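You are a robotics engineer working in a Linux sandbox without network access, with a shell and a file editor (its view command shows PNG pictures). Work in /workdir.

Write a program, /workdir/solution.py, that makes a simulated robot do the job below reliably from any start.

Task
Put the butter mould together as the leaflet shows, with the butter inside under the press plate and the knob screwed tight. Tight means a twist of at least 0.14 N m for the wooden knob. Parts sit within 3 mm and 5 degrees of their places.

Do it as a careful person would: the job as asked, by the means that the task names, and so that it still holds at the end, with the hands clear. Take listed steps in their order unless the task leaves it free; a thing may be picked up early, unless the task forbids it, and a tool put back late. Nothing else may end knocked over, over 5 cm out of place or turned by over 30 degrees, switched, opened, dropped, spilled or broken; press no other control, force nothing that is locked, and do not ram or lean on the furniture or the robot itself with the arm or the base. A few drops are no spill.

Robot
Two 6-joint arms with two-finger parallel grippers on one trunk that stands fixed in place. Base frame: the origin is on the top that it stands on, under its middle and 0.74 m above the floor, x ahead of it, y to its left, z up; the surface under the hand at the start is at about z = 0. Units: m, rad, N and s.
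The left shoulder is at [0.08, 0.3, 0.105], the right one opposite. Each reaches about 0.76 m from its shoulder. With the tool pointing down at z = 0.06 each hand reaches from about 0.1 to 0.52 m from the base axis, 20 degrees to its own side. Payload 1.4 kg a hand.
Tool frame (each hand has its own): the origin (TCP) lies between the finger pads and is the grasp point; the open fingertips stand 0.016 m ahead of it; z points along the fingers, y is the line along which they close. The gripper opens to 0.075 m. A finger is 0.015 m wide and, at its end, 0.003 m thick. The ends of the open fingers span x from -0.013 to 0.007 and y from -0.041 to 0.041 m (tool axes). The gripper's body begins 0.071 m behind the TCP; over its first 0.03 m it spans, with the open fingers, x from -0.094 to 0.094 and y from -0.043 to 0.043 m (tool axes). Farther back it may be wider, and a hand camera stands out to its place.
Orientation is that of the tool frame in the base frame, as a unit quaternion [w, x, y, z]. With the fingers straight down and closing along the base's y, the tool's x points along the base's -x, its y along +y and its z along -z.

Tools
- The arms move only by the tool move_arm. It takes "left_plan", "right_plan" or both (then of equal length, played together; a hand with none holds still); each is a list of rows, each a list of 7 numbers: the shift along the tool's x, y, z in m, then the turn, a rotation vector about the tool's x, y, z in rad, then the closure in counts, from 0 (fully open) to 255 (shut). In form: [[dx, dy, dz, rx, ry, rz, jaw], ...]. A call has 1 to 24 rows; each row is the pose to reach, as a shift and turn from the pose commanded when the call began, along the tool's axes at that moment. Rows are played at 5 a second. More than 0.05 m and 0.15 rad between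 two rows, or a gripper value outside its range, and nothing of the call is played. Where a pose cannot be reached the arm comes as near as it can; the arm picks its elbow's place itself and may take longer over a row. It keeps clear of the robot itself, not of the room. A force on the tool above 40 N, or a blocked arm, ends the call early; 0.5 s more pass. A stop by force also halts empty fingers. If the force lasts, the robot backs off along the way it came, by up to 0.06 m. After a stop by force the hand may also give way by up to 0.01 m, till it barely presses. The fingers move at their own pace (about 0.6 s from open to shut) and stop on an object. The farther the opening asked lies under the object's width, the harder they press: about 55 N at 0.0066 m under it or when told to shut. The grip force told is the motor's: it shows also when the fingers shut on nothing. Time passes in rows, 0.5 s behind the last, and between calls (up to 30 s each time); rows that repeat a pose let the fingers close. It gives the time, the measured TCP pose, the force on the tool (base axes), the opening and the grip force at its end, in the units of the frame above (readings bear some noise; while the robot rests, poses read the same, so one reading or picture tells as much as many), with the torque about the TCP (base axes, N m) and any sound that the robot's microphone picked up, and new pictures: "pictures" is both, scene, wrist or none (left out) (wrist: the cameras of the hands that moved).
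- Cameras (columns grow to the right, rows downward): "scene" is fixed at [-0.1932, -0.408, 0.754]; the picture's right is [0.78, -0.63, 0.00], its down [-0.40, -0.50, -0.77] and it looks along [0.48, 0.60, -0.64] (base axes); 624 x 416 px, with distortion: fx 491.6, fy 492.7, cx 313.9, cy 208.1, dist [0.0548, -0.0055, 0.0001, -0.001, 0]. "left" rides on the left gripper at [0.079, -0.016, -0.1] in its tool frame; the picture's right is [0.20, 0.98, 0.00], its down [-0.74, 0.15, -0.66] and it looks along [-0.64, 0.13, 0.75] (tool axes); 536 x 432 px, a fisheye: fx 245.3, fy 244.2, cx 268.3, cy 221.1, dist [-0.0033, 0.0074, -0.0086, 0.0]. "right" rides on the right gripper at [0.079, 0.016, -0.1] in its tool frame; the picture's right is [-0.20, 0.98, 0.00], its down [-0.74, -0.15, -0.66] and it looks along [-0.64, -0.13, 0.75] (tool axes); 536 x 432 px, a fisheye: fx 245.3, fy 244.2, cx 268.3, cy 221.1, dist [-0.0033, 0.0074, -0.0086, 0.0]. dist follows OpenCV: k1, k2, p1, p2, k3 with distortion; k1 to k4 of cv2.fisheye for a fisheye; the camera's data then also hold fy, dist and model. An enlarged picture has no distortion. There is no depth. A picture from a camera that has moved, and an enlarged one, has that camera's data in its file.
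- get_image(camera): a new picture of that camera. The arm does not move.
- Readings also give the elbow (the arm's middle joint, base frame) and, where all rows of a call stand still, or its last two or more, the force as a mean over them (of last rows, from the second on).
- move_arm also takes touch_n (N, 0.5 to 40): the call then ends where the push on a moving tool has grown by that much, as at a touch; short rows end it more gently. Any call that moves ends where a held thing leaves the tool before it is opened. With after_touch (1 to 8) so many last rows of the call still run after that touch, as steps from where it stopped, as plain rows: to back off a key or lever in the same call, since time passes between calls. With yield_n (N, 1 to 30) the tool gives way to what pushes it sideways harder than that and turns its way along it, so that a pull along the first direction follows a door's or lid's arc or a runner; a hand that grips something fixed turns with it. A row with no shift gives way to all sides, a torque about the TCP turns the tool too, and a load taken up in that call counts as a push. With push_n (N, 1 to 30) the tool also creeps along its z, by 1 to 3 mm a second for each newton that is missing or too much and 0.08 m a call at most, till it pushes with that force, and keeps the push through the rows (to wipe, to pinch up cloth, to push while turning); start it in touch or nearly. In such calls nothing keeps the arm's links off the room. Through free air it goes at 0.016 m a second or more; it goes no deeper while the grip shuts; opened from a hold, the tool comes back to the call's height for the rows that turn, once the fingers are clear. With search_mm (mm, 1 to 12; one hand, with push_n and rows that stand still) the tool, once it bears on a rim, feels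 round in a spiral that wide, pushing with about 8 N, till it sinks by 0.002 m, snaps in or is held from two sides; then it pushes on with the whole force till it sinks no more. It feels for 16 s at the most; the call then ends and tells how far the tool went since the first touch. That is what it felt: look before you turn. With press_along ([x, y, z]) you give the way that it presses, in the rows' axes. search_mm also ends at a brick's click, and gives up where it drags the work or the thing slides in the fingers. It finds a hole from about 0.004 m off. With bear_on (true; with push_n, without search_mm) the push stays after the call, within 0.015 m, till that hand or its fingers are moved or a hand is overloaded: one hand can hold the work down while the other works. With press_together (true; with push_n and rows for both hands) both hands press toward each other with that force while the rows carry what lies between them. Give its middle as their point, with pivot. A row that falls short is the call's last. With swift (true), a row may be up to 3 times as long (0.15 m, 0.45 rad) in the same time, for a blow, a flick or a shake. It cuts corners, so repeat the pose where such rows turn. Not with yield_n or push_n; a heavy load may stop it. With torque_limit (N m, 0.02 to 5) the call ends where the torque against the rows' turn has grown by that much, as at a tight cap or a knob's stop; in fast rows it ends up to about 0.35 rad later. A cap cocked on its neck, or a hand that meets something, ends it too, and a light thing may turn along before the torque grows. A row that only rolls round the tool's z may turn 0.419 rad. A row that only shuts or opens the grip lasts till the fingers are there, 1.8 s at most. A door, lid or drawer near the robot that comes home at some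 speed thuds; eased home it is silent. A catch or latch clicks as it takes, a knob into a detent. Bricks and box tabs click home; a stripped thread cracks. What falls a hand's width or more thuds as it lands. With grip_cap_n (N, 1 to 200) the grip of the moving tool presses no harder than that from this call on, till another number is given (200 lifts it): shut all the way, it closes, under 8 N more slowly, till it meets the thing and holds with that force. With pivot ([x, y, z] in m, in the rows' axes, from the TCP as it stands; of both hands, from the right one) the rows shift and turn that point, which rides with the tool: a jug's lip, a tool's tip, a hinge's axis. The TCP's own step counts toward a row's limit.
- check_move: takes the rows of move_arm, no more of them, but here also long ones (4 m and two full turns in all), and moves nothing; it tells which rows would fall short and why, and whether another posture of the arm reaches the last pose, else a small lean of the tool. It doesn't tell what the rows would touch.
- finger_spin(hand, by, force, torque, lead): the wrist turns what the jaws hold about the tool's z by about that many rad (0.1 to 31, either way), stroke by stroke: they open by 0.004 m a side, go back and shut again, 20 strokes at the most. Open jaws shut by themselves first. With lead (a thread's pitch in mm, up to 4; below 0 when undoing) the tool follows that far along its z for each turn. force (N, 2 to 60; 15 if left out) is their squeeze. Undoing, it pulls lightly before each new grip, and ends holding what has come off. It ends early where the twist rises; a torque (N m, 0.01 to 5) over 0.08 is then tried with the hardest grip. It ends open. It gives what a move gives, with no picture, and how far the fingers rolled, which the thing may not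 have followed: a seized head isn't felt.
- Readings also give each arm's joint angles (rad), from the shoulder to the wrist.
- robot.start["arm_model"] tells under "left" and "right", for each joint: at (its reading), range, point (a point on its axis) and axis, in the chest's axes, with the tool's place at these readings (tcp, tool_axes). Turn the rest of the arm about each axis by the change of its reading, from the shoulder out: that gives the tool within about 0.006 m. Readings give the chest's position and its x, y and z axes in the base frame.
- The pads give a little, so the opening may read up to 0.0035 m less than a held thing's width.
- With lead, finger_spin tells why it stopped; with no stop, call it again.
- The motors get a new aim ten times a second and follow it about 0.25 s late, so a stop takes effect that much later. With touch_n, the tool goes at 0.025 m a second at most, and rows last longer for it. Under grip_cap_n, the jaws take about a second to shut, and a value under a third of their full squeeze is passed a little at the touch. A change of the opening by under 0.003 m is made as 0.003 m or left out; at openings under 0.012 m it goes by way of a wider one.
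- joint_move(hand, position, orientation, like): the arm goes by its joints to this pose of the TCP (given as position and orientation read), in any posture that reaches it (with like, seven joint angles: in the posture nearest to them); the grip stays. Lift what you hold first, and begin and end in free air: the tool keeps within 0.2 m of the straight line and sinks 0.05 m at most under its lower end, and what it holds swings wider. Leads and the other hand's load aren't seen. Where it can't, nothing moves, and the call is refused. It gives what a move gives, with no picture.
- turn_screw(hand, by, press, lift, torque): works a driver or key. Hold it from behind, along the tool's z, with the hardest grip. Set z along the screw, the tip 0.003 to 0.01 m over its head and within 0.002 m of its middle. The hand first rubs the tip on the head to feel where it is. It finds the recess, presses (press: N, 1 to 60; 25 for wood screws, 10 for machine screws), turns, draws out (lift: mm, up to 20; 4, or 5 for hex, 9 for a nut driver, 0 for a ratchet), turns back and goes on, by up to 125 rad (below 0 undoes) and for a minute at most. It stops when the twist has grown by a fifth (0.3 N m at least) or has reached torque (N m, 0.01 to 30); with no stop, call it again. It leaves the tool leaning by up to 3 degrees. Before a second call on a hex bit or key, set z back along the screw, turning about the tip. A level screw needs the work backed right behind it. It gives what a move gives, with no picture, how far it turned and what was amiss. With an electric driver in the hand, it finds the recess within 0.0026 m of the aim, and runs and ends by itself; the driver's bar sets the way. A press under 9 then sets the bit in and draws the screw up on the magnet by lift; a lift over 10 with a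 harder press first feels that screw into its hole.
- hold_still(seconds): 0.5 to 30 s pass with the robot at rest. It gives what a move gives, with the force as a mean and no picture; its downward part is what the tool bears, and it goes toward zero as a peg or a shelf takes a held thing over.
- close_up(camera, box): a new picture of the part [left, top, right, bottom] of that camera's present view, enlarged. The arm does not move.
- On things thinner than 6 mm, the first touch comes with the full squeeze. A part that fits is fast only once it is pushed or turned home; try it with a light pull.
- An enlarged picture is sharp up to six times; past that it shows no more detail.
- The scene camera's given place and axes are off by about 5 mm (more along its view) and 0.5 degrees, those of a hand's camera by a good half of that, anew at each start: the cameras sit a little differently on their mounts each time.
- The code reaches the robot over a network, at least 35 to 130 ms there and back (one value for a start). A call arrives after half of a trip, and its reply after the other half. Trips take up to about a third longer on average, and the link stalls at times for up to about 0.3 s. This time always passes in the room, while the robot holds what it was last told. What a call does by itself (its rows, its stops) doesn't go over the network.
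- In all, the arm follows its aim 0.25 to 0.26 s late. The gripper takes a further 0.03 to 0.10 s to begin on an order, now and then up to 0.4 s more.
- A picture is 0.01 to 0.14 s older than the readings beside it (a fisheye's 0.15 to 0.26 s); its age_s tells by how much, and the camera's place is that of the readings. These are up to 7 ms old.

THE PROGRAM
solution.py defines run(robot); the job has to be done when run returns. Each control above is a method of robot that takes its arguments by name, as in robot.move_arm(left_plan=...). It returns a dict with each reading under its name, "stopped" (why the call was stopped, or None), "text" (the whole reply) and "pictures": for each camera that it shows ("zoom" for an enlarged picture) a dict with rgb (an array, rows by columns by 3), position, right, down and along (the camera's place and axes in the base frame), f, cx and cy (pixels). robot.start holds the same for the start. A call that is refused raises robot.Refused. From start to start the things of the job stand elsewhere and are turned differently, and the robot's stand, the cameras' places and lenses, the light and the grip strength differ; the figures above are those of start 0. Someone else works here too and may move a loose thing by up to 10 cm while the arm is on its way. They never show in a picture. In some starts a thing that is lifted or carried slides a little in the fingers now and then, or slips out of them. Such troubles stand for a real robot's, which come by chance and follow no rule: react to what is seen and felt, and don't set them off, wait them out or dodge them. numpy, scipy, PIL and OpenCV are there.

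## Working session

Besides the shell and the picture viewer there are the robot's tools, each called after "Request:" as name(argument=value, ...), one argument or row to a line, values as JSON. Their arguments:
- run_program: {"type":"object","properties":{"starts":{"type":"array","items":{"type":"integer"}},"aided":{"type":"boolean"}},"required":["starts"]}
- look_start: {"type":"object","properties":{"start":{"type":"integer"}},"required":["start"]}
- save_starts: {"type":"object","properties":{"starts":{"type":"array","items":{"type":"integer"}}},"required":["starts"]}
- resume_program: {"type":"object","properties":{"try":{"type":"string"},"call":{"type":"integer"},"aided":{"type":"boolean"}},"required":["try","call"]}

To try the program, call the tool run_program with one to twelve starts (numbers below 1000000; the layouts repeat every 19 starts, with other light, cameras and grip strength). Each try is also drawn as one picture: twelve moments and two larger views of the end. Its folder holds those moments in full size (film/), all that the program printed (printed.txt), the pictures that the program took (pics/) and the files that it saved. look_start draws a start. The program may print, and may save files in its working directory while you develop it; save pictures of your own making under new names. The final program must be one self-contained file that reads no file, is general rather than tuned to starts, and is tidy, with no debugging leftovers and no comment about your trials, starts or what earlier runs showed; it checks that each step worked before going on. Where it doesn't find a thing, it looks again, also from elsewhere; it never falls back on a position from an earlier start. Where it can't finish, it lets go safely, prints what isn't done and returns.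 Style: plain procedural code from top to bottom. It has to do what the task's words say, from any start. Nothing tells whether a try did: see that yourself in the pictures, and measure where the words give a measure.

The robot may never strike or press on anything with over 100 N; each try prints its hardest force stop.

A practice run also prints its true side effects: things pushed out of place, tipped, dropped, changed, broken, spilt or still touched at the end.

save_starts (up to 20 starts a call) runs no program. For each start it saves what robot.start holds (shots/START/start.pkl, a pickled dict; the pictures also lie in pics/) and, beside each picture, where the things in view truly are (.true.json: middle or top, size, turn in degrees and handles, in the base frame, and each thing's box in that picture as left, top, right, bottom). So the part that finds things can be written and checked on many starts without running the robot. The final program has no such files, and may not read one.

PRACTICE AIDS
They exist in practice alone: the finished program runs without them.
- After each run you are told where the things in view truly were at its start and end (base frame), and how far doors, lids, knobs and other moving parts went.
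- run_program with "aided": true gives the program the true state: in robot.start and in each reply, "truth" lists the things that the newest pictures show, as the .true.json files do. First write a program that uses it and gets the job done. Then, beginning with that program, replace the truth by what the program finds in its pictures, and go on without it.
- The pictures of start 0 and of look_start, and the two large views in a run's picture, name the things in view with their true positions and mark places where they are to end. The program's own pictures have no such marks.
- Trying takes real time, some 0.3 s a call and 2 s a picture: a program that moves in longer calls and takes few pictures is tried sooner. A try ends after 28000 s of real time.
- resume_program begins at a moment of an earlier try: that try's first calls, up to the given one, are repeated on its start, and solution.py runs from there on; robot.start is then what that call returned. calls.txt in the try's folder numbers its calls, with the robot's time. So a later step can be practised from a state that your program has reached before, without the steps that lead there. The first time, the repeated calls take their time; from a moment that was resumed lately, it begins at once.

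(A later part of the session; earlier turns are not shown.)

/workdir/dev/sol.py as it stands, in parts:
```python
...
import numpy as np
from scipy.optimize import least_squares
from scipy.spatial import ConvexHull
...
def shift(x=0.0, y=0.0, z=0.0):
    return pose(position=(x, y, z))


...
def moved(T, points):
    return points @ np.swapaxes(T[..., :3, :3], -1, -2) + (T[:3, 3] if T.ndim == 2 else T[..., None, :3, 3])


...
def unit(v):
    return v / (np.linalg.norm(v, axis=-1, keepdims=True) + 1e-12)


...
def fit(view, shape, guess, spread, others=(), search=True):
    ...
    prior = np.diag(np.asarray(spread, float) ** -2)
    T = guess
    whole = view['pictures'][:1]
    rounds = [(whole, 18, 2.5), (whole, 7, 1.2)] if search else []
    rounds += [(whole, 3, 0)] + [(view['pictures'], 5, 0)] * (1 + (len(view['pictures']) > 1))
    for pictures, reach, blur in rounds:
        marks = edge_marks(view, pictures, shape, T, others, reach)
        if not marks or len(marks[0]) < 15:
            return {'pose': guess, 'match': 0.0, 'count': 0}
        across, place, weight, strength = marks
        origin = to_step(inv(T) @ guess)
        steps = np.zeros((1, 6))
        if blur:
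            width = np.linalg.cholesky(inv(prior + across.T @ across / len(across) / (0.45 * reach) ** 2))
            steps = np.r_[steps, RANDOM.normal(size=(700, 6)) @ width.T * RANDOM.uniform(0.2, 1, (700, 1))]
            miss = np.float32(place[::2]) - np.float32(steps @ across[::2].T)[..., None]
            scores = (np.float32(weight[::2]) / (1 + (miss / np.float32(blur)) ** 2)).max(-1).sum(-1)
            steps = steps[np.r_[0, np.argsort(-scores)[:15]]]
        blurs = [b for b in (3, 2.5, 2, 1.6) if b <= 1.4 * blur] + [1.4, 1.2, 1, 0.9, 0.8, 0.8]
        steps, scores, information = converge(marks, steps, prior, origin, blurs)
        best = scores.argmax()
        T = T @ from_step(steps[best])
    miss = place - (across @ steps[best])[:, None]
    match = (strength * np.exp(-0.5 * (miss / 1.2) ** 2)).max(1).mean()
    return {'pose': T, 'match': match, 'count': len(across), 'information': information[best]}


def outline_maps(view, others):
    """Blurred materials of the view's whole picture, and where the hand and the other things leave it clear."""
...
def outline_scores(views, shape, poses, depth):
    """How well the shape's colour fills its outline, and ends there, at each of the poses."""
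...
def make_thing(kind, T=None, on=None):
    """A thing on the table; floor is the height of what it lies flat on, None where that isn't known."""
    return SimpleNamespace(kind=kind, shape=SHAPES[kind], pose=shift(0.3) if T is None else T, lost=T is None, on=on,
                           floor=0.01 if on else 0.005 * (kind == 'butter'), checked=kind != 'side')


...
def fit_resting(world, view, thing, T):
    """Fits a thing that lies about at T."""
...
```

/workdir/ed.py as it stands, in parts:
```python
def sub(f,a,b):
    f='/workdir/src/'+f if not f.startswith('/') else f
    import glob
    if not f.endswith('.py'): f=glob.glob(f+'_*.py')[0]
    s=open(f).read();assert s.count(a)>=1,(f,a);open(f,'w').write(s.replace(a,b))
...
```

```bash
cd /workdir; cat src/g_task.py src/z_debug.py dev/x_stats.py
```

```text
# ---------------------------------------------------------------- picking up

def in_plane(T):
    """The share of a small step in the tool frame that a part can make between the fingers."""
    return from_step(to_step(T) * (1, 0, 1, 0, 1, 0))


def take(world, arm, part, grasp):
    """Brings the open fingers round a part by sight, and shuts them on it."""
    arm.opening = grasp.opening
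    settle(world, arm, way_to(arm, part.pose @ grasp.hover))
    for attempt in range(3):
        view = close_view(world, arm, part)
        if part.on:
            refit(world, view, part.on)
        if not refit(world, view, part, () if attempt else shoved(part)):
            raise lose(part)
        if not part.checked and turned_otherwise(world, view, part):
            raise Trouble(f'the {part.kind} lies another way round')
        if np.linalg.norm((part.pose @ grasp.hover - hand_pose(arm))[:3, 3]) < 0.004:
            break
        settle(world, arm, part.pose @ grasp.hover, 0.008)
    way = sweep(part.pose, grasp)
    feel(world, arm, way)
    if refit(world, close_view(world, arm, part), part):
        if abs((inv(part.pose @ grasp.pose) @ hand_pose(arm))[1, 3]) > 0.0015:
            feel(world, arm, part.pose @ grasp.pose)
        grip = in_plane(inv(hand_pose(arm)) @ part.pose @ grasp.pose) @ inv(grasp.pose)
        set_fingers(world, arm, 0, grip_cap_n=5 if part.kind == 'butter' else 200)
        print('  width', arm.width)  #dbg
        if abs(arm.width - grasp.width) < 0.005:
            arm.holds, arm.grasp, arm.grip = part, grasp, grip
            part.on = part.floor = None
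            return
        set_fingers(world, arm, grasp.opening)
    feel(world, arm, way[::-1])
    raise Trouble(f'the fingers missed the {part.kind}')


def see_load(world, arm):
    """Measures how the part sits in the hand, where it may have slid; gives the view."""
    part = arm.holds
    view = look(world, arm)
    hand = hand_pose(arm)
    guess = hand @ in_plane(arm.grip @ arm.grasp.pose) @ inv(arm.grasp.pose)
    points = moved(guess, part.shape['point'])
    reach = moved(arm.grip, part.shape['point'])[:, 0]
    enlarge(world, view, points[reach > reach.max() - 0.02])
    enlarge(world, view, points[reach > 0], 220)
    across = abs(arm.grip[1, :3]) > 0.7
    doubt = spread(np.where(across, 0.5, 3), np.where(across, 3, 0.3))
    keep('load', view, part.kind, guess, standing(world, part))  #dbg
    slides = [np.zeros(6)] + [spread((x, 0, z), (0, tilt, 0)) for x, z, tilt in
                              ((8, 0, 0), (-8, 0, 0), (0, 8, 0), (0, 0, 8), (0, 0, -8))]
    fits = [fit(view, part.shape, hand @ from_step(slide) @ inv(hand) @ guess, doubt, standing(world, part)) for slide in slides]
    found = fits[np.argmax([found['match'] + 0.04 * (k == 0) for k, found in enumerate(fits)])]
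    print('  load %.2f' % found['match'], '' if found is fits[0] else 'SLID(%.2f)' % fits[0]['match'], mmdeg(inv(hand) @ found['pose'] @ arm.grasp.pose), end='')  #dbg
    relocate(world, part, found['pose'])
    return view


def let_go(world, arm, room):
    """Opens the fingers by this much and draws them off the part."""
    arm.holds = None
    set_fingers(world, arm, min(OPEN, arm.width + room))
    away = (hand_pose(arm) @ inv(arm.grasp.pose))[:3, :3] @ (arm.grasp.hover - arm.grasp.pose)[:3, 3]
    feel(world, arm, [lifted(arm, shift(*share * away) @ hand_pose(arm), 0) for share in np.linspace(0.15, 1.1, 7)])


def hand_over(world, plan):
    """Holds the part out, and lets the other hand take it from the top."""
    giver, part = plan.arm, plan.arm.holds
    follow(world, giver, way_to(giver, plan.meeting @ inv(giver.grip)))
    see_load(world, giver)
    settle(world, giver, plan.meeting @ inv(giver.grip), 0.008)
    take(world, partner(world, giver), part, plan.second)
    let_go(world, giver, 0.02)
    rest(world, giver)


# ---------------------------------------------------------------- putting down

def see_work(world, arm, place):
    """Measures the held part and the mould in one view; gives the part's pose against its place."""
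    view = see_load(world, arm)
    if not refit(world, view, world.mould):
        raise lose(world.mould)
    off = inv(world.mould.pose @ place) @ arm.holds.pose
    print(' off', mmdeg(off), true_height(world, arm.holds, place))  #dbg
    keep('work', view, arm.holds.kind, world.mould.shape, world.mould.pose, place, arm.holds.pose, world.robot.truth)  #dbg
    snap(view, [(arm.holds.shape, arm.holds.pose), (world.mould.shape, world.mould.pose)], 'work_' + arm.holds.kind)  #dbg
    return off


def line_up(world, arm, place, start):
    """Brings the held part to the start of its way in, by sight."""
    corners = arm.holds.shape['corners']
    for _ in range(3):
        goal = within_reach(world, arm, place, start)[0]
        settle(world, arm, world.mould.pose @ place @ goal @ inv(arm.grip), 0.005)
        if abs(moved(see_work(world, arm, place), corners) - moved(goal, corners)).max() < 0.004:
            return


def ease(world, arm, place, poses):
    """Takes the held part through poses against its place."""
    feel(world, arm, world.mould.pose @ place @ within_reach(world, arm, place, poses) @ inv(arm.grip))


def proud(part, off):
    """How high (mm) the highest corner of a part stands over its place."""
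    corners = part.shape['corners']
    return (moved(off, corners) - corners)[:, 2].max() / MM


def sinking(top, bottom):
    """The poses, row by row, of a part that is lowered in its guides with a slight shake."""
    rows = np.arange(1, 19)
    return flat(0.7 * MM * np.sin(rows * np.pi / 2), MM * np.sin(rows * np.pi / 3), np.interp(rows, (0, 15), (top, bottom)), 0)


def insert(world, arm, place):
    """Feels the held part into its place, and lets go of it."""
    part = arm.holds
    _, found_way, bottom, _ = HEIGHTS[part.kind]
    way = entry(part, arm.grasp.pose)
    over = within_reach(world, arm, place, shift(z=0.005) @ way[0])[0]
    follow(world, arm, way_to(arm, world.mould.pose @ place @ over @ inv(arm.grip)))
    see_work(world, arm, place)
    for aside in (0, 0, 1, -1, 1.5, -1.5):
        line_up(world, arm, place, way[0])
        ease(world, arm, place, shift(y=aside * MM) @ way)
        off = see_work(world, arm, place)
        print('TRIAL', part.kind, proud(part, off) < found_way, '%.1f' % proud(part, off), mmdeg(off), true_height(world, part, place))  #dbg
        if proud(part, off) < found_way:
            if way[-1, 2, 3] > (bottom + 1) * MM:
                ease(world, arm, place, sinking(way[-1, 2, 3], bottom * MM))
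            let_go(world, arm, 0.006 if part.kind == 'clamp' else 0.01)
            part.pose, part.on = shift(z=0.008 * (part.kind == 'knob')) @ world.mould.pose @ place, world.mould
            return
        follow(world, arm, lifted(arm, hand_pose(arm), max(way[0, 2, 3] + 0.002 - off[2, 3], 0)), 0.005)
    raise Trouble(f'the {part.kind} does not go into its place')


def set_down(world, arm):
    """Stands the held part on a free spot, or lays it there if it is not held for that."""
    part, grasp = arm.holds, arm.grasp
    rest(world, partner(world, arm))
    held_side_up = max(QUARTER_TURNS, key=lambda R: R[2] @ (grasp.hover - grasp.pose)[:, 3])
    for lying in (np.eye(4), levelled(part, held_side_up, 0)):
        spots, onward = free_spots(world, part, lying)
        index = cheapest(effort(world, spots, [grasp])[HANDS.index(arm.hand), 0] + onward,
                         lambda k: has_room(world, part, spots[k], grasp, grasp.opening))
        if index:
            spot = spots[index]
            follow(world, arm, way_to(arm, shift(z=0.02) @ spot @ inv(arm.grip)))
            see_load(world, arm)
            settle(world, arm, shift(z=0.012) @ spot @ inv(arm.grip), 0.005)
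            feel(world, arm, straight(shift(z=0.012), shift(z=-0.004), 9) @ spot @ inv(arm.grip))
            let_go(world, arm, 0.014)
            part.pose, part.floor = righted(part, levelled(part, spot, 0)), 0.0
            print('\nSET DOWN', part.kind, spot[:3, 3] * 1e3, true_near(world, part, spot))  #dbg
            return
    raise Trouble(f'there is no room to set the {part.kind} down')


def bring(world, part):
    """Takes a part to one of its places, or else into the hand that is to stand it up elsewhere."""
    plan = plan_move(world, part)
    arm = plan.arm
    print('pick', part.kind, arm.hand, 'pitch %.1f' % np.arccos(-.9999 * (part.pose @ plan.grasp.pose)[2, 2]), 'width', plan.grasp.width, 'handover' if plan.second else 'relay' if plan.place is None else '')  #dbg
    rest(world, partner(world, arm))
    take(world, arm, part, plan.grasp)
    follow(world, arm, lifted(arm, hand_pose(arm), 0.02), 0.005)
    if plan.second:
        hand_over(world, plan)
    if plan.place is not None:
        insert(world, arm, plan.place)


def inspect(world, arm, part, place):
    """Measures a part that lies at its place; gives its pose against that place."""
    view = close_view(world, arm, part)
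    enlarge(world, view, part.pose[:3, 3], 250)
    part.on, part.floor = world.mould, None
    if not refit(world, view, world.mould):
        raise lose(world.mould)
    loose = part.kind in ('side', 'knob')
    doubt = spread((2, 1.5, 3), (1, 2, 0.7)) if loose else spread((0.1, 1, 3), (0.3, 0.3, 0.7))
    guess = part.pose if loose else shift(z=(part.pose - world.mould.pose @ place)[2, 3]) @ world.mould.pose @ place
    found = fit(view, part.shape, guess, doubt, standing(world, part))
    off = inv(world.mould.pose @ place) @ found['pose']
    print('\nINSPECT', part.kind, '%.2f' % found['match'], found['count'], '%.1f' % proud(part, off), mmdeg(off), true_height(world, part, place))  #dbg
    keep('insp', view, part.kind, world.mould.shape, world.mould.pose, place, part.pose, world.robot.truth)  #dbg
    snap(view, [(part.shape, found['pose']), (world.mould.shape, world.mould.pose)], 'insp_' + part.kind)  #dbg
    if found['match'] < SEEN:
        raise lose(part)
    part.pose = found['pose']
    return off


# ---------------------------------------------------------------- screwing the knob on

PITCH = 0.00125
TWIST = 0.3  # N m: well over what counts as tight, and well under what turns the mould on the table
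STEP = 0.13


def longest_stroke(world, knob):
    """The arm, and the hand's poses against the knob, that turn it clockwise by the most at a time."""
    best = (0, None, None)
    grasps = [grasp for grasp in usual_grasps(knob) if grasp.pose[1, 1] > 0.999]
    for arm, grasp in itertools.product(world.arms, grasps):
        poses = turn(2, -np.arange(0, 4 * np.pi, STEP)) @ grasp.pose
        room = slack(arm, flat(*knob.pose[:2, 3], world.mould.pose[2, 3] + 0.102, 0) @ poses)
        for fine, run in itertools.groupby(range(len(poses)), lambda i: room[i] > 0.05):
            run = list(run)[:25]
            worth = fine * len(run) * (1 - 0.5 * np.arccos(-grasp.pose[2, 2]))
            if worth > best[0]:
                best = (worth, arm, poses[run])
    if best[0] < 4:
        raise Trouble('neither hand can turn the knob')
    return best[1:]


def screw(world, knob, place):
    """Turns the knob down its stud, stroke by stroke, till it is tight."""
    arm, stroke = longest_stroke(world, knob)
    print('stroke', arm.hand, len(stroke), np.arccos(-stroke[0, 2, 2]))  #dbg
    rest(world, partner(world, arm))
    arm.opening = 0.05
    at, stops = len(stroke) // 2, 0
    settle(world, arm, way_to(arm, lifted(arm, flat(*knob.pose[:3, 3], 0) @ stroke[at], 0.04)))
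    height = inspect(world, arm, knob, place)[2, 3]
    seat = flat(*knob.pose[:2, 3], (world.mould.pose @ place)[2, 3], 0)
    follow(world, arm, shift(z=height) @ seat @ stroke[at], 0.008)
    for _ in range(round(110 / (STEP * len(stroke)))):
        poses = shift(z=height) @ seat @ stroke
        follow(world, arm, poses[at::-1])
        set_fingers(world, arm, 0, grip_cap_n=35)
        if abs(arm.width - 0.031) > 0.005:
            set_fingers(world, arm, 0.05)
            break
        if stops:
            poses = np.vstack([between(arm, a, b, 0.045) for a, b in zip(poses[:6], poses[1:])])
        reply = play(world, arm, forward(arm, readings_at(arm, shift(z=-0.002) @ poses[1:])), torque_limit=TWIST)
        at = np.argmin(abs(joints_at(arm, seat @ stroke)[:, 5] - arm.joints[5]))
        set_fingers(world, arm, 0.05)
        height = max(0, height - at * STEP / (2 * np.pi) * PITCH)
        stops = stops + 1 if 'torque' in (reply['stopped'] or '') else 0
        print('  turned', at, stops, '%.1f' % (height / MM), reply[arm.hand + '_ft_torque'])  #dbg
        if stops == 2:
            break
    follow(world, arm, [lifted(arm, hand_pose(arm), rise) for rise in (0.015, 0.03, 0.04)], 0.006)
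    knob.pose = shift(z=height) @ seat
    if proud(knob, inspect(world, arm, knob, place)) > 3 or stops < 2:
        raise Trouble('the knob is not tight')


# ---------------------------------------------------------------- the job

def accept(world, part):
    """If a part lies at one of its places, checks it from near, and makes it a piece of the mould if it is home."""
    places, corners = turns_of(world, part.kind), part.shape['corners']
    gaps = np.linalg.norm(moved(world.mould.pose @ places, corners) - moved(part.pose, corners), axis=-1).max(1)
    if gaps.min() > 0.015 or part.kind == 'clamp' and not part.on:
        return False
    place = places[gaps.argmin()]
    arm = min(world.arms, key=lambda arm: np.linalg.norm((hand_pose(arm) - part.pose)[:3, 3]))
    if np.linalg.norm((hand_pose(arm) - part.pose)[:2, 3]) > 0.03 or not part.on:
        grasps = usual_grasps(part)
        costs = effort(world, world.mould.pose @ place, [SimpleNamespace(pose=g.pose, hover=g.pose) for g in grasps])
        a, g, _ = np.unravel_index(costs.argmin(), costs.shape)
        arm = world.arms[a]
        rest(world, partner(world, arm))
        follow(world, arm, way_to(arm, lifted(arm, part.pose @ grasps[g].pose, CARRY + 0.01, hand_points(arm.width))))
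    off = inspect(world, arm, part, place)
    if proud(part, off) > HEIGHTS[part.kind][3] or np.hypot(*off[:2, 3]) > 0.012:
        return False
    if part.kind == 'knob':
        screw(world, part, place)
    if part.kind == 'plate':
        world.places['knob'] = [shift(*(place @ off)[:2, 3]) @ PLACES['knob'][0]]
    world.things = [thing for thing in world.things if thing is not part]
    world.places[part.kind] = [T for T in world.places[part.kind] if np.linalg.norm((T - place)[:3, 3]) > 0.01]
    world.mould.shape = combined([(world.mould.shape, np.eye(4)), (part.shape, place @ shift(*off[:2, 3]))])
    return True


def next_step(world, kind):
    """Does the next thing that it takes to get a part of this kind into the mould."""
    part = next(thing for thing in world.things if thing.kind == kind)
    holders = [arm for arm in world.arms if arm.holds]
    if world.mould.lost:
        seek(world, world.mould)
    elif holders:
        set_down(world, holders[0])
    elif part.lost:
        seek(world, part)
    elif not accept(world, part):
        bring(world, part)


def assemble(world):
    """Puts the parts in, in the leaflet's order; gives up on a part after too many tries."""
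    for kind in PLACES:
        while world.places[kind]:
            left, world.troubles = len(world.places[kind]), 0
            checkpoint(world, kind + str(left), quiet=True)  #dbg
            for step in itertools.count():
                if len(world.places[kind]) < left:
                    break
                if world.troubles > 10 or step > 30:
                    raise Trouble(f'the {kind} could not be put in')
                try:
                    next_step(world, kind)
                except Trouble as trouble:
                    print(f'Trying again, as {trouble}.')
                    world.troubles += 1
                    checkpoint(world, 'trouble%d' % world.robot.n, quiet=True)  #dbg
                    if world.troubles > LIMIT[0]: raise  #dbg


def begin(robot):
    world = SimpleNamespace(robot=robot, arms=[make_arm(robot.start, hand) for hand in HANDS], things=[],
                            places=dict(PLACES), troubles=0)
    survey(world)
    take_stock(world)
    return world


def overlay(view, items, k=0, scale=1.0):
    pic=view['pictures'][k];im=cv2.resize(pic['rgb'],None,fx=scale,fy=scale,interpolation=cv2.INTER_CUBIC)
    for n,(shape,T) in enumerate(items):
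        eye=moved(inv(T),view['camera'][:3,3])-shape['point'];f1=(eye*shape['face1']).sum(1)>0;f2=(eye*shape['face2']).sum(1)>0
        ok=np.where(shape['smooth'],f1!=f2,f1|f2);ok[1::2]&=shape['smooth'][1::2]
        X=moved(T,shape['point']+1e-4*(shape['face1']+shape['face2']))[ok];X=moved(T,shape['point'])[ok][unhidden(view,X,items)]
        X=moved(inv(view['camera']),X);X=X[X[:,2]>.01]
        for u,v in (project(pic,X)+.5)*scale-.5:
            if abs(u)<5000 and abs(v)<5000: cv2.circle(im,(int(u*16),int(v*16)),9,[(0,255,0),(0,255,255),(255,0,255)][n%3],-1,cv2.LINE_AA,4)
    return im


np.set_printoptions(suppress=True,linewidth=200,precision=1)
SHOT=[0]
def snap(view,items,name):
    SHOT[0]+=1
    ims=[cv2.copyMakeBorder(overlay(view,items,k),0,536-p['rgb'].shape[0],0,0,0) for k,p in enumerate(view['pictures'])]
    cv2.imwrite('v%03d_%s.jpg'%(SHOT[0],name),np.hstack(ims)[...,::-1],[1,92])
def mmdeg(T): return to_step(T)/spread(1,1)
import pickle,sys,time,copy
KEEP=[False]
def bare(view):
    return dict(view,pictures=[{k:v for k,v in p.items() if k not in('tints','light','materials')} for p in view['pictures']])
def keep(name,view,*rest):
    if KEEP[0]: pickle.dump((bare(view),*rest),open('k%03d_%s.pkl'%(SHOT[0]+1,name),'wb'))
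class Counted:
    def __init__(s,robot,n=0): s.r=robot;s.n=n;s.truth={};s.alltruth=[];s.last=robot.start
    def __getattr__(s,k):
        f=getattr(s.r,k)
        if not callable(f) or isinstance(f,type): return f
        def g(*a,**kw):
            s.n+=1;r=f(*a,**kw);s.last=r
            if r.get('truth'): s.truth=r['truth'];s.alltruth=(s.alltruth+[r['truth']])[-16:]
            if r.get('stopped') or 'heard' in r['text'].lower() or 'sound' in r['text'].lower(): print('   [call %d %s: %s | %s]'%(s.n,k,r.get('stopped'),[l for l in r['text'].splitlines() if 'heard' in l.lower() or 'sound' in l.lower()]))
            return r
        return g
def checkpoint(world,name,*more,quiet=False):
    r=world.robot;world.robot=None
    for a in world.arms: a.lens={k:v for k,v in a.lens.items() if k not in('tints','light','materials')}
    pickle.dump((r.n,world,*more),open(name+'.pkl','wb'));world.robot=r
    print('CHECKPOINT',name,r.n,file=sys.stdout if quiet else sys.__stdout__)
def restore(robot,path):
    n,world,*more=pickle.load(open('/workdir/runs/'+path+'.pkl','rb'));world.robot=Counted(robot,n)
    return (world,*more)
def true_height(world,part,place):
    P=world.mould.pose@place;z=place[2,3]
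    return [('true %.0f'%((t['foot_top_z'][0]-z)*1e3),t.get('tilt')) for t in world.robot.truth if part.kind in t['name'] and 'holder' not in t['name'] and 'dish' not in t['name'] and np.linalg.norm(t['centre'][:2]-P[:2,3])<.025]
def logged(f):
    def run(robot):
        out=sys.stdout;sys.stdout=open('full.txt','w',buffering=1)
        try: f(robot)
        finally: sys.stdout.close();sys.stdout=out
    return run
LIMIT=[4]
def true_near(world,thing,T):
    c=moved(T,thing.shape['middle']);k={'base':'mould base'}.get(thing.kind,thing.kind)
    L=[t for t in world.robot.truth if k in t['name'] and 'holder' not in t['name'] and 'dish' not in t['name']]
    if not L: return None
    t=min(L,key=lambda t:np.linalg.norm(t['centre']-c));return 'err',(c-t['centre'])*1e3,'tilt',t.get('tilt'),'vs %.0f'%np.degrees(np.arccos(np.clip(T[2,2],-1,1)))
def keep_seek(world,views,thing,area,T):
    SHOT[0]+=1
    ims=[overlay(v,[(thing.shape,T)]) for v in views[:4]]
    cv2.imwrite('v%03d_seek_%s.jpg'%(SHOT[0],thing.kind),np.vstack([np.hstack(ims[:2]),np.hstack(ims[2:])])[...,::-1],[1,92])
    r=world.robot;world.robot=None
    pickle.dump((world,[bare(v) for v in views],thing,area,T,getattr(r,'alltruth',None)),open('k%03d_seek.pkl'%SHOT[0],'wb'));world.robot=r
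@logged
def run(robot):
    KEEP[0]=True
    world=begin(Counted(robot))
    print([t.kind for t in world.things if t.lost],'lost')
    try:
        assemble(world)
        for arm in world.arms: rest(world,arm)
        print('DONE',file=sys.__stdout__)
    except Trouble as e:
        print('FAIL',e,file=sys.__stdout__);print('FAIL',e)
```

```bash
cd /workdir; cat dev/t_pres.py; cat dev/sum.sh; ls runs | tail -30; ls runs/026_start10 | head -80; cat build.py ed.py
```

```text
from lay import *
import glob,sol
rng=np.random.default_rng(1)
def wmatch(v,pics,shape,T,oth,tol=1.2):
    m=edge_marks(v,pics,shape,T,oth,3)
    if not m: return 0
    return (m[3]*np.exp(-.5*(m[1]/tol)**2)).max(1).mean()
import scipy.linalg as sl
def weak(v,shape,T,oth,tol,n=3,pw=1):
    m=edge_marks(v,v['pictures'],shape,T,oth,5)
    if not m: return 0
    w=(m[3]**pw*np.exp(-.5*(m[1]/tol)**2)).max(1);a=m[0][:,:n]/np.linalg.norm(m[0][:,:3],axis=1)[:,None]
    return sl.eigh((a.T*w)@a,a.T@a+1e-9*np.eye(n),eigvals_only=True)[0]
rows=[]
fs=sorted(glob.glob('../runs/022*/k*refit*'));fs=fs[int(sys.argv[1])::2]
for f in fs:
    v,kind,P,floor,oth,tr=pickle.load(open(f,'rb'))
    if 'holder' in kind or floor is None or ('start7' in f and int(f[-13:-10])>60 and int(f[-13:-10])%3): continue
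    if 'start0' in f and int(f[-13:-10])>22: continue
    th=make_thing(kind,P);th.floor=floor
    sol.standing=lambda *a:oth
    def meas(T):
        r=fit_resting(None,v,th,T);T=r['pose']
        return r,[r['match'],weak(v,th.shape,T,oth,1.2),weak(v,th.shape,T,oth,2)]
    r0,m=meas(P);rows.append((f[8:23],kind,1,0,*m))
    for k in range(5):
        d=rng.uniform(.012,.05);a=rng.uniform(0,7);T=P@flat(d*np.cos(a),d*np.sin(a),0,rng.normal()*.2)
        r,m=meas(T);e=np.abs(moved(r['pose'],th.shape['corners'])-moved(r0['pose'],th.shape['corners'])).max() if kind!='knob' else np.abs(r['pose']-r0['pose'])[:3,3].max()
        if e>.005: rows.append((f[8:23],kind,0,e,*m))
pickle.dump(rows,open('pres%s.pkl'%sys.argv[1],'wb'))
#!/bin/bash
# anomalies of runs
for d in /workdir/runs/$1*; do echo "== $(basename $d)"; grep -a 'Trying\|False\|NUDG\|SLID\|SEEK\|FAIL\|stopped in\|thud\|Error\|handover\|Not done' $d/full.txt | grep -av 'torque grew' | cut -c1-${2:-170}; done
015_start8
016_start8
017_start8
018_start8
019_start0
019_start3
019_start5
019_start6
019_start7
019_start9
020_start5
020_start9
021_start5
021_start9
022_start0
022_start3
022_start5
022_start7
023_start0
024_start0
025_start0
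025_start3
025_start5
025_start7
026_start0
026_start10
026_start11
026_start3
026_start4
026_start8
butter1.pkl
calls.txt
clamp1.pkl
clamp2.pkl
end1.pkl
end2.pkl
film
film.png
full.txt
k001_refit.pkl
k002_refit.pkl
k003_refit.pkl
k004_load.pkl
k004_work.pkl
k005_load.pkl
k005_work.pkl
k006_load.pkl
k006_work.pkl
k007_load.pkl
k007_work.pkl
k008_insp.pkl
k009_refit.pkl
k010_refit.pkl
k011_refit.pkl
k012_load.pkl
k012_work.pkl
k013_load.pkl
k013_work.pkl
k014_load.pkl
k014_work.pkl
k015_insp.pkl
k016_refit.pkl
k017_refit.pkl
k018_refit.pkl
k019_refit.pkl
k020_refit.pkl
k021_load.pkl
k021_work.pkl
k022_load.pkl
k022_work.pkl
k023_load.pkl
k023_work.pkl
k024_insp.pkl
k025_refit.pkl
k026_refit.pkl
k027_refit.pkl
k028_load.pkl
k028_work.pkl
k029_load.pkl
k029_work.pkl
k030_load.pkl
k030_work.pkl
k031_insp.pkl
k032_refit.pkl
k033_refit.pkl
k034_refit.pkl
k035_refit.pkl
k036_load.pkl
k036_work.pkl
k037_load.pkl
k037_work.pkl
k038_load.pkl
k038_work.pkl
k039_load.pkl
k039_work.pkl
k040_insp.pkl
k041_refit.pkl
k042_refit.pkl
k043_refit.pkl
k044_load.pkl
k044_work.pkl
k045_load.pkl
k045_work.pkl
k046_load.pkl
k046_work.pkl
k047_insp.pkl
k048_refit.pkl
k049_refit.pkl
k050_load.pkl
k050_work.pkl
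import sys,glob,re
final='--final' in sys.argv
extra=[a for a in sys.argv[1:] if a.endswith('.py')]
src=''.join(open(f).read() for f in sorted(glob.glob('/workdir/src/[a-y]_*.py')))
if final:
    src=''.join(l for l in src.splitlines(True) if not l.rstrip().endswith('#dbg'))
else:
    src+=open('/workdir/src/z_debug.py').read()
for f in extra: src+='\n\n'+open(f).read()
open('/workdir/dev/sol.py' if '--lib' in sys.argv else '/workdir/solution.py','w').write(src)
def sub(f,a,b):
    f='/workdir/src/'+f if not f.startswith('/') else f
    import glob
    if not f.endswith('.py'): f=glob.glob(f+'_*.py')[0]
    s=open(f).read();assert s.count(a)>=1,(f,a);open(f,'w').write(s.replace(a,b))
def between(f,a,b,new):
    import glob
    f=glob.glob('/workdir/src/'+f+'_*.py')[0];s=open(f).read();i=s.index(a);j=s.index(b,i) if b else len(s);open(f,'w').write(s[:i]+new+s[j:])
```

```bash
cd /workdir; python3 - <<'E'
from ed import *
sub('b',"""    miss = place - (across @ steps[best])[:, None]
    match = (strength * np.exp(-0.5 * (miss / 1.2) ** 2)).max(1).mean()
    return {'pose': T, 'match': match, 'count': len(across), 'information': information[best]}""",
"""    miss = place - (across @ steps[best])[:, None]
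    match = (strength * np.exp(-0.5 * (miss / 1.2) ** 2)).max(1)
    ways = unit(across[:, :3])
    least = eigh(ways.T * match @ ways, ways.T @ ways + 1e-9 * np.eye(3), eigvals_only=True)[0]
    return {'pose': T, 'match': match.mean(), 'least': least, 'count': len(across), 'information': information[best]}""")
sub('b',"return {'pose': guess, 'match': 0.0, 'count': 0}","return {'pose': guess, 'match': 0.0, 'least': 0.0, 'count': 0}")
sub('a',"from scipy.optimize","from scipy.linalg import eigh\nfrom scipy.optimize")
E
python3 build.py --lib
cat > dev/t_nudge.py <<'E'
from lay import *
import glob,sol
rng=np.random.default_rng(1)
rows=[]
fs=sorted(glob.glob('../runs/02[56]*/k*refit*'))[int(sys.argv[1])::2]
for f in fs:
    v,kind,P,floor,oth,tr=pickle.load(open(f,'rb'))
    if 'holder' in kind or floor is None: continue
    th=make_thing(kind,P);th.floor=floor
    sol.standing=lambda *a:oth
    L=[t for t in tr if kind in t['name'] and 'holder' not in t['name'] and 'dish' not in t['name']]
    if not L: continue
    c=moved(P,th.shape['middle']);t=min(L,key=lambda t:np.linalg.norm(t['centre']-c))
    hand=v['screens'][0][1];high=hand[2,3]-moved(P,th.shape['corners'])[:,2].max()
    if high<0.015: continue
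    vw=dict(v,pictures=v['pictures'][:1]);om=[(v,outline_maps(v,oth))]
    res=[]
    for d in (0,-.04,-.02,.02,.04):
        T=shift(*(d*P[:3,0]*(1,1,0)))@P
        r=fit_resting(None,v,th,T);rw=fit_resting(None,vw,th,T)
        e=np.linalg.norm((moved(r['pose'],th.shape['middle'])-t['centre'])[:2]);ew=np.linalg.norm((moved(rw['pose'],th.shape['middle'])-t['centre'])[:2])
        res.append((e,r['match'],r['least'],ew,rw['match'],rw['least'],outline_scores(om,th.shape,r['pose'][None],0.003)[0]))
    rows.append((f,kind,res))
pickle.dump(rows,open('nudge%s.pkl'%sys.argv[1],'wb'))
E
cd dev; time (python3 t_nudge.py 0 & python3 t_nudge.py 1; wait)
python3 - <<'E'
import pickle,numpy as np
np.set_printoptions(suppress=True,linewidth=200,precision=2)
R=pickle.load(open('nudge0.pkl','rb'))+pickle.load(open('nudge1.pkl','rb'))
for kind in ('side','end','clamp','butter','plate','knob'):
    A=np.array([r for f,k,r in R if k==kind])
    print(kind,A.shape)
    if not len(A): continue
    for name,e,c in (('match',0,1),('least',0,2),('wmatch',3,4),('wleast',3,5),('outline',0,6)):
        pos=A[...,e]<.007;neg=A[...,e]>.010
        marg=[a[p,c].min()-a[n,c].max() for a,p,n in zip(A,pos,neg) if p.any() and n.any()]
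        print('  %8s pos'%name,np.percentile(A[...,c][pos],[0,5,50]),'neg',np.percentile(A[...,c][neg],[50,95,100]) if neg.any() else '','margin',np.sort(marg)[:6], len(marg))
E
```

```text
side (22, 5, 7)
     match pos [0.44 0.51 0.62] neg [0.41 0.48 0.55] margin [0.07 0.07 0.08 0.1  0.11 0.12] 22
     least pos [0.39 0.44 0.55] neg [0.14 0.33 0.35] margin [0.08 0.11 0.18 0.23 0.25 0.26] 22
    wmatch pos [0.48 0.53 0.62] neg [0.45 0.56 0.59] margin [0.08 0.09 0.09 0.09 0.09 0.1 ] 22
    wleast pos [0.42 0.46 0.53] neg [0.15 0.33 0.38] margin [0.08 0.12 0.16 0.18 0.19 0.19] 22
   outline pos [0.01 0.05 0.16] neg [0.08 0.42 0.58] margin [-0.12 -0.07 -0.07 -0.06 -0.05 -0.05] 22
end (20, 5, 7)
     match pos [0.35 0.37 0.44] neg [0.22 0.31 0.34] margin [0.06 0.13 0.14 0.14 0.15 0.16] 20
     least pos [0.12 0.23 0.37] neg [0.07 0.11 0.14] margin [0.03 0.15 0.17 0.17 0.19 0.2 ] 20
    wmatch pos [0.44 0.46 0.57] neg [0.29 0.4  0.47] margin [0.1  0.14 0.14 0.16 0.16 0.16] 20
    wleast pos [0.19 0.21 0.43] neg [0.1  0.18 0.25] margin [0.01 0.09 0.13 0.17 0.18 0.2 ] 20
   outline pos [0.21 0.23 0.31] neg [0.12 0.3  0.33] margin [0.03 0.04 0.05 0.06 0.06 0.07] 20
clamp (31, 5, 7)
     match pos [0.37 0.43 0.54] neg [0.42 0.65 0.7 ] margin [-0.14 -0.13 -0.12 -0.09 -0.08 -0.06] 31
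     least pos [0.05 0.09 0.27] neg [0.05 0.14 0.22] margin [-0.02 -0.02  0.01  0.03  0.08  0.1 ] 31
    wmatch pos [0.28 0.36 0.49] neg [0.37 0.52 0.57] margin [-0.06 -0.04  0.    0.    0.01  0.04] 31
    wleast pos [0.06 0.15 0.36] neg [0.06 0.16 0.25] margin [-0.08 -0.01  0.07  0.1   0.11  0.11] 31
   outline pos [0.2  0.35 0.53] neg [0.36 0.58 0.74] margin [-0.16 -0.07 -0.    0.04  0.04  0.05] 31
butter (15, 5, 7)
     match pos [0.41 0.44 0.51] neg [0.42 0.52 0.54] margin [-0.1  -0.03 -0.01 -0.01 -0.    0.  ] 15
     least pos [0.07 0.16 0.29] neg [0.07 0.26 0.3 ] margin [-0.06 -0.01  0.01  0.01  0.03  0.05] 15
    wmatch pos [0.48 0.5  0.54] neg [0.37 0.52 0.54] margin [-0.02  0.01  0.03  0.05  0.06  0.08] 15
    wleast pos [0.07 0.27 0.45] neg [0.11 0.25 0.31] margin [0.   0.13 0.15 0.16 0.17 0.2 ] 15
   outline pos [0.27 0.31 0.43] neg [0.18 0.26 0.28] margin [0.1  0.11 0.19 0.19 0.2  0.2 ] 15
plate (11, 5, 7)
     match pos [0.53 0.57 0.66] neg [0.38 0.46 0.48] margin [0.18 0.2  0.21 0.23 0.24 0.24] 11
     least pos [0.39 0.42 0.51] neg [0.04 0.07 0.24] margin [0.28 0.36 0.4  0.44 0.44 0.45] 11
    wmatch pos [0.47 0.55 0.7 ] neg [0.37 0.42 0.47] margin [0.19 0.22 0.24 0.25 0.3  0.3 ] 11
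    wleast pos [0.38 0.43 0.57] neg [0.05 0.1  0.24] margin [0.34 0.34 0.42 0.48 0.49 0.49] 11
   outline pos [0.6  0.67 0.83] neg [0.41 0.48 0.5 ] margin [0.26 0.29 0.31 0.35 0.36 0.37] 11
knob (9, 5, 7)
     match pos [0.5  0.51 0.57] neg [0.08 0.18 0.2 ] margin [0.35 0.4  0.42 0.45 0.45 0.46] 9
     least pos [0.38 0.4  0.47] neg [0.03 0.08 0.09] margin [0.29 0.39 0.4  0.42 0.44 0.45] 9
    wmatch pos [0.55 0.55 0.67] neg [0.12 0.31 0.34] margin [0.33 0.38 0.38 0.42 0.43 0.45] 9
    wleast pos [0.46 0.46 0.51] neg [0.05 0.12 0.16] margin [0.34 0.38 0.4  0.4  0.45 0.45] 9
   outline pos [0.77 0.78 0.86] neg [0.   0.25 0.36] margin [0.44 0.48 0.58 0.64 0.71 0.79] 9
real	0m52.199s
user	1m33.295s
sys	0m2.083s
```

```bash
cd /workdir/dev; python3 - <<'E'
import pickle,numpy as np
np.set_printoptions(suppress=True,linewidth=200,precision=2)
R=pickle.load(open('nudge0.pkl','rb'))+pickle.load(open('nudge1.pkl','rb'))
for kind in ('side','end','clamp','butter','plate','knob'):
    A=np.array([r for f,k,r in R if k==kind]);F=[f for f,k,r in R if k==kind]
    print(kind,A.shape)
    for name,w in (('least',(0,0,1,0,0,0,0)),('wleast',(0,0,0,0,0,1,0)),('wm+wl',(0,0,0,0,1,1,0)),('m+l',(0,1,1,0,0,0,0)),('all',(0,1,1,0,1,1,0))):
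        S=A@w;e=A[...,3 if w[2]==0 else 0]
        marg=np.array([s[0]-s[x>.01].max() if (x>.01).any() and x[0]<.008 else 9 for s,x in zip(S,e)])
        print('  %8s'%name,np.sort(marg)[:6],[F[i][8:-10] for i in np.argsort(marg)[:2]], 'own',np.sort(S[:,0])[:4])
for f,k,r in R:
    if k in('clamp','butter') and r[0][2]<.17: print(f,k);print(np.array(r)*(1e3,1,1,1e3,1,1,1))
E
```

```text
side (22, 5, 7)
     least [0.08 0.11 0.18 0.23 0.25 0.26] ['026_start3/k011', '026_start11/k002'] own [0.39 0.44 0.46 0.46]
    wleast [0.08 0.12 0.16 0.18 0.19 0.19] ['026_start3/k011', '026_start4/k002'] own [0.42 0.46 0.46 0.49]
     wm+wl [0.18 0.25 0.31 0.32 0.33 0.33] ['026_start3/k011', '026_start3/k009'] own [0.89 1.04 1.06 1.07]
       m+l [0.15 0.19 0.3  0.33 0.36 0.41] ['026_start3/k011', '026_start11/k002'] own [0.83 0.99 1.   1.01]
       all [0.33 0.54 0.54 0.7  0.71 0.78] ['026_start3/k011', '026_start11/k002'] own [1.73 2.05 2.11 2.13]
end (20, 5, 7)
     least [0.03 0.15 0.17 0.17 0.19 0.2 ] ['026_start0/k018', '026_start10/k026'] own [0.12 0.23 0.24 0.28]
    wleast [0.01 0.09 0.13 0.17 0.18 0.2 ] ['026_start0/k018', '026_start11/k016'] own [0.19 0.21 0.29 0.33]
     wm+wl [0.25 0.26 0.31 0.33 0.38 0.39] ['026_start11/k016', '026_start0/k018'] own [0.72 0.73 0.77 0.82]
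       m+l [0.17 0.29 0.33 0.35 0.37 0.38] ['026_start0/k018', '026_start3/k018'] own [0.51 0.63 0.66 0.67]
       all [0.43 0.58 0.61 0.68 0.75 0.8 ] ['026_start0/k018', '026_start11/k016'] own [1.23 1.41 1.46 1.49]
clamp (31, 5, 7)
     least [-0.02 -0.02  0.01  0.03  0.1   0.1 ] ['025_start7/k052', '026_start0/k037'] own [0.02 0.02 0.03 0.04]
    wleast [-0.01  0.1   0.11  0.11  0.18  0.19] ['026_start8/k032', '026_start3/k043'] own [0.04 0.04 0.04 0.05]
     wm+wl [-0.05  0.2   0.2   0.22  0.27  0.32] ['026_start8/k032', '026_start3/k043'] own [0.4  0.42 0.44 0.46]
       m+l [-0.11 -0.05 -0.01  0.01  0.06  0.06] ['025_start7/k052', '026_start0/k037'] own [0.32 0.4  0.41 0.42]
       all [0.03 0.05 0.11 0.35 0.36 0.39] ['026_start8/k032', '026_start8/k034'] own [0.75 0.83 0.86 0.86]
butter (15, 5, 7)
     least [-0.06 -0.01  0.01  0.03  0.06  0.06] ['026_start4/k044', '026_start4/k045'] own [0.16 0.2  0.2  0.2 ]
    wleast [0.13 0.15 0.17 0.2  0.24 0.24] ['026_start0/k046', '026_start3/k049'] own [0.21 0.23 0.36 0.36]
     wm+wl [0.12 0.16 0.25 0.3  0.3  0.32] ['026_start0/k046', '026_start3/k049'] own [0.74 0.78 0.84 0.88]
       m+l [-0.04 -0.04 -0.    0.02  0.03  0.05] ['026_start0/k046', '026_start4/k044'] own [0.62 0.63 0.74 0.74]
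       all [0.08 0.22 0.3  0.3  0.35 0.35] ['026_start0/k046', '026_start3/k049'] own [1.41 1.48 1.5  1.6 ]
plate (11, 5, 7)
     least [0.28 0.36 0.4  0.44 0.44 0.45] ['026_start11/k058', '026_start8/k053'] own [0.39 0.44 0.47 0.47]
    wleast [0.34 0.34 0.42 0.48 0.49 0.49] ['026_start4/k052', '026_start11/k058'] own [0.38 0.48 0.54 0.55]
     wm+wl [0.54 0.56 0.68 0.77 0.81 0.82] ['026_start4/k052', '026_start11/k058'] own [0.85 1.1  1.22 1.24]
       m+l [0.46 0.6  0.63 0.65 0.68 0.69] ['026_start11/k058', '026_start8/k053'] own [0.97 1.01 1.09 1.09]
       all [1.02 1.16 1.27 1.42 1.51 1.54] ['026_start11/k058', '026_start4/k052'] own [1.82 2.11 2.34 2.34]
knob (9, 5, 7)
     least [0.29 0.39 0.4  0.42 0.44 0.45] ['025_start7/k074', '026_start8/k060'] own [0.38 0.42 0.43 0.46]
    wleast [0.34 0.38 0.4  0.4  0.45 0.45] ['025_start7/k074', '026_start4/k059'] own [0.46 0.46 0.48 0.49]
     wm+wl [0.72 0.72 0.8  0.87 0.89 0.89] ['025_start7/k074', '026_start10/k061'] own [1.01 1.07 1.08 1.13]
       m+l [0.65 0.82 0.83 0.84 0.87 0.93] ['025_start7/k074', '026_start0/k063'] own [0.88 0.94 0.99 0.99]
       all [1.36 1.53 1.56 1.74 1.76 1.82] ['025_start7/k074', '026_start8/k060'] own [1.89 2.07 2.1  2.12]
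../runs/025_start7/k036_refit.pkl clamp
[[ 0.7   0.44  0.15  0.37  0.39  0.35  0.53]
 [46.42  0.23  0.04 47.52  0.24  0.05  0.36]
 [24.22  0.32  0.04 23.85  0.29  0.04  0.42]
 [18.62  0.43  0.04 16.48  0.35  0.06  0.4 ]
 [36.11  0.42  0.05 36.1   0.3   0.08  0.31]]
../runs/025_start7/k053_refit.pkl clamp
[[13.73  0.42  0.08 13.55  0.39  0.09  0.37]
 [24.49  0.47  0.05 24.85  0.38  0.03  0.31]
 [ 1.09  0.54  0.28  1.39  0.43  0.24  0.44]
 [35.71  0.34  0.14 35.32  0.33  0.13  0.25]
 [52.31  0.29  0.12 52.26  0.26  0.07  0.17]]
../runs/026_start0/k038_refit.pkl clamp
[[11.63  0.51  0.07 14.69  0.55  0.11  0.56]
 [24.21  0.63  0.03 23.43  0.49  0.03  0.48]
 [ 2.59  0.61  0.23  2.71  0.62  0.58  0.61]
 [33.74  0.65  0.05 35.77  0.54  0.08  0.44]
 [50.81  0.59  0.05 52.65  0.48  0.12  0.35]]
../runs/026_start10/k033_refit.pkl clamp
[[24.24  0.3   0.02 21.42  0.39  0.04  0.3 ]
 [12.56  0.4   0.13 16.92  0.42  0.17  0.32]
 [ 0.56  0.6   0.47  0.76  0.51  0.43  0.47]
 [41.95  0.27  0.06 41.62  0.32  0.06  0.3 ]
 [60.29  0.24  0.09 60.44  0.27  0.08  0.24]]
../runs/026_start11/k029_refit.pkl clamp
[[ 2.12  0.65  0.11  1.35  0.58  0.31  0.53]
 [43.06  0.57  0.08 43.04  0.44  0.08  0.41]
 [21.86  0.63  0.04 22.11  0.52  0.04  0.49]
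 [16.57  0.66  0.04 15.57  0.48  0.07  0.42]
 [39.    0.53  0.06 38.09  0.37  0.08  0.31]]
../runs/026_start11/k037_refit.pkl clamp
[[33.16  0.37  0.04 34.02  0.44  0.05  0.42]
 [68.91  0.23  0.06 70.72  0.3   0.1   0.28]
 [49.02  0.31  0.05 49.22  0.39  0.05  0.35]
 [10.95  0.51  0.06 12.01  0.51  0.05  0.52]
 [ 1.81  0.61  0.2   1.12  0.58  0.34  0.52]]
../runs/026_start4/k037_refit.pkl clamp
[[13.56  0.39  0.04 15.11  0.35  0.06  0.45]
 [24.22  0.34  0.03 25.    0.3   0.02  0.35]
 [ 2.11  0.55  0.5   2.4   0.42  0.34  0.53]
 [33.38  0.35  0.05 34.93  0.31  0.09  0.35]
 [56.04  0.29  0.09 56.6   0.28  0.08  0.27]]
../runs/026_start8/k032_refit.pkl clamp
[[ 2.64  0.67  0.15  2.78  0.45  0.12  0.67]
 [36.63  0.42  0.03 39.44  0.31  0.02  0.39]
 [18.55  0.56  0.02 19.34  0.39  0.01  0.51]
 [18.23  0.7   0.04 18.95  0.52  0.04  0.68]
 [36.18  0.69  0.05 36.11  0.5   0.13  0.74]]
../runs/026_start8/k034_refit.pkl clamp
[[ 6.19  0.7   0.05 18.56  0.47  0.04  0.65]
 [27.56  0.59  0.03 29.05  0.37  0.02  0.43]
 [ 5.88  0.63  0.06  5.77  0.43  0.06  0.56]
 [35.14  0.65  0.03 35.52  0.46  0.06  0.71]
 [52.53  0.59  0.04 53.45  0.42  0.14  0.68]]
../runs/026_start8/k040_refit.pkl clamp
[[ 0.71  0.48  0.16  0.58  0.48  0.45  0.54]
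 [41.54  0.22  0.04 41.92  0.29  0.03  0.38]
 [23.29  0.3   0.04 21.27  0.32  0.06  0.4 ]
 [16.93  0.32  0.05 17.34  0.38  0.09  0.42]
 [37.5   0.37  0.05 35.71  0.33  0.1   0.4 ]]
../runs/025_start7/k039_refit.pkl clamp
[[ 3.04  0.51  0.17  3.12  0.48  0.46  0.72]
 [40.35  0.48  0.06 39.07  0.37  0.04  0.39]
 [13.39  0.48  0.05 15.9   0.38  0.04  0.56]
 [20.82  0.64  0.04 21.28  0.48  0.06  0.61]
 [43.45  0.59  0.06 43.93  0.41  0.11  0.49]]
../runs/025_start7/k052_refit.pkl clamp
[[ 1.75  0.48  0.12  1.8   0.42  0.28  0.47]
 [41.82  0.55  0.05 42.25  0.35  0.05  0.32]
 [21.52  0.59  0.03 22.36  0.36  0.03  0.36]
 [16.69  0.62  0.06 16.43  0.37  0.09  0.33]
 [37.79  0.56  0.14 37.4   0.31  0.17  0.25]]
../runs/026_start0/k047_refit.pkl butter
[[ 9.64  0.47  0.16  9.85  0.55  0.23  0.2 ]
 [49.16  0.35  0.04 49.68  0.32  0.06  0.19]
 [33.85  0.39  0.04 33.7   0.39  0.07  0.21]
 [ 1.24  0.47  0.19  1.22  0.52  0.33  0.41]
 [22.98  0.45  0.14 22.93  0.43  0.17  0.05]]
../runs/026_start10/k034_refit.pkl clamp
[[21.48  0.4   0.02 20.48  0.4   0.04  0.31]
 [17.17  0.63  0.2  17.48  0.44  0.2   0.23]
 [ 1.24  0.57  0.35  1.6   0.53  0.34  0.4 ]
 [41.55  0.53  0.05 45.08  0.36  0.04  0.3 ]
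 [62.06  0.45  0.05 61.33  0.31  0.03  0.26]]
../runs/026_start11/k038_refit.pkl clamp
[[34.55  0.56  0.03 34.73  0.46  0.08  0.46]
 [73.13  0.34  0.06 72.62  0.32  0.07  0.29]
 [51.47  0.39  0.04 50.1   0.41  0.06  0.37]
 [12.75  0.62  0.05 12.02  0.53  0.03  0.53]
 [ 0.99  0.56  0.36  2.23  0.61  0.4   0.57]]
../runs/026_start4/k038_refit.pkl clamp
[[11.18  0.66  0.12 11.09  0.47  0.11  0.52]
 [23.99  0.58  0.03 23.52  0.38  0.03  0.44]
 [ 3.28  0.65  0.2   2.44  0.47  0.38  0.58]
 [36.42  0.6   0.04 36.03  0.46  0.09  0.47]
 [53.5   0.53  0.08 53.1   0.37  0.13  0.38]]
../runs/026_start8/k033_refit.pkl clamp
[[15.38  0.35  0.04 15.33  0.41  0.05  0.51]
 [19.52  0.34  0.03 22.43  0.37  0.03  0.39]
 [ 2.87  0.49  0.2   2.44  0.42  0.17  0.6 ]
 [35.09  0.34  0.05 35.68  0.35  0.06  0.51]
 [54.    0.31  0.08 54.37  0.32  0.1   0.46]]
```

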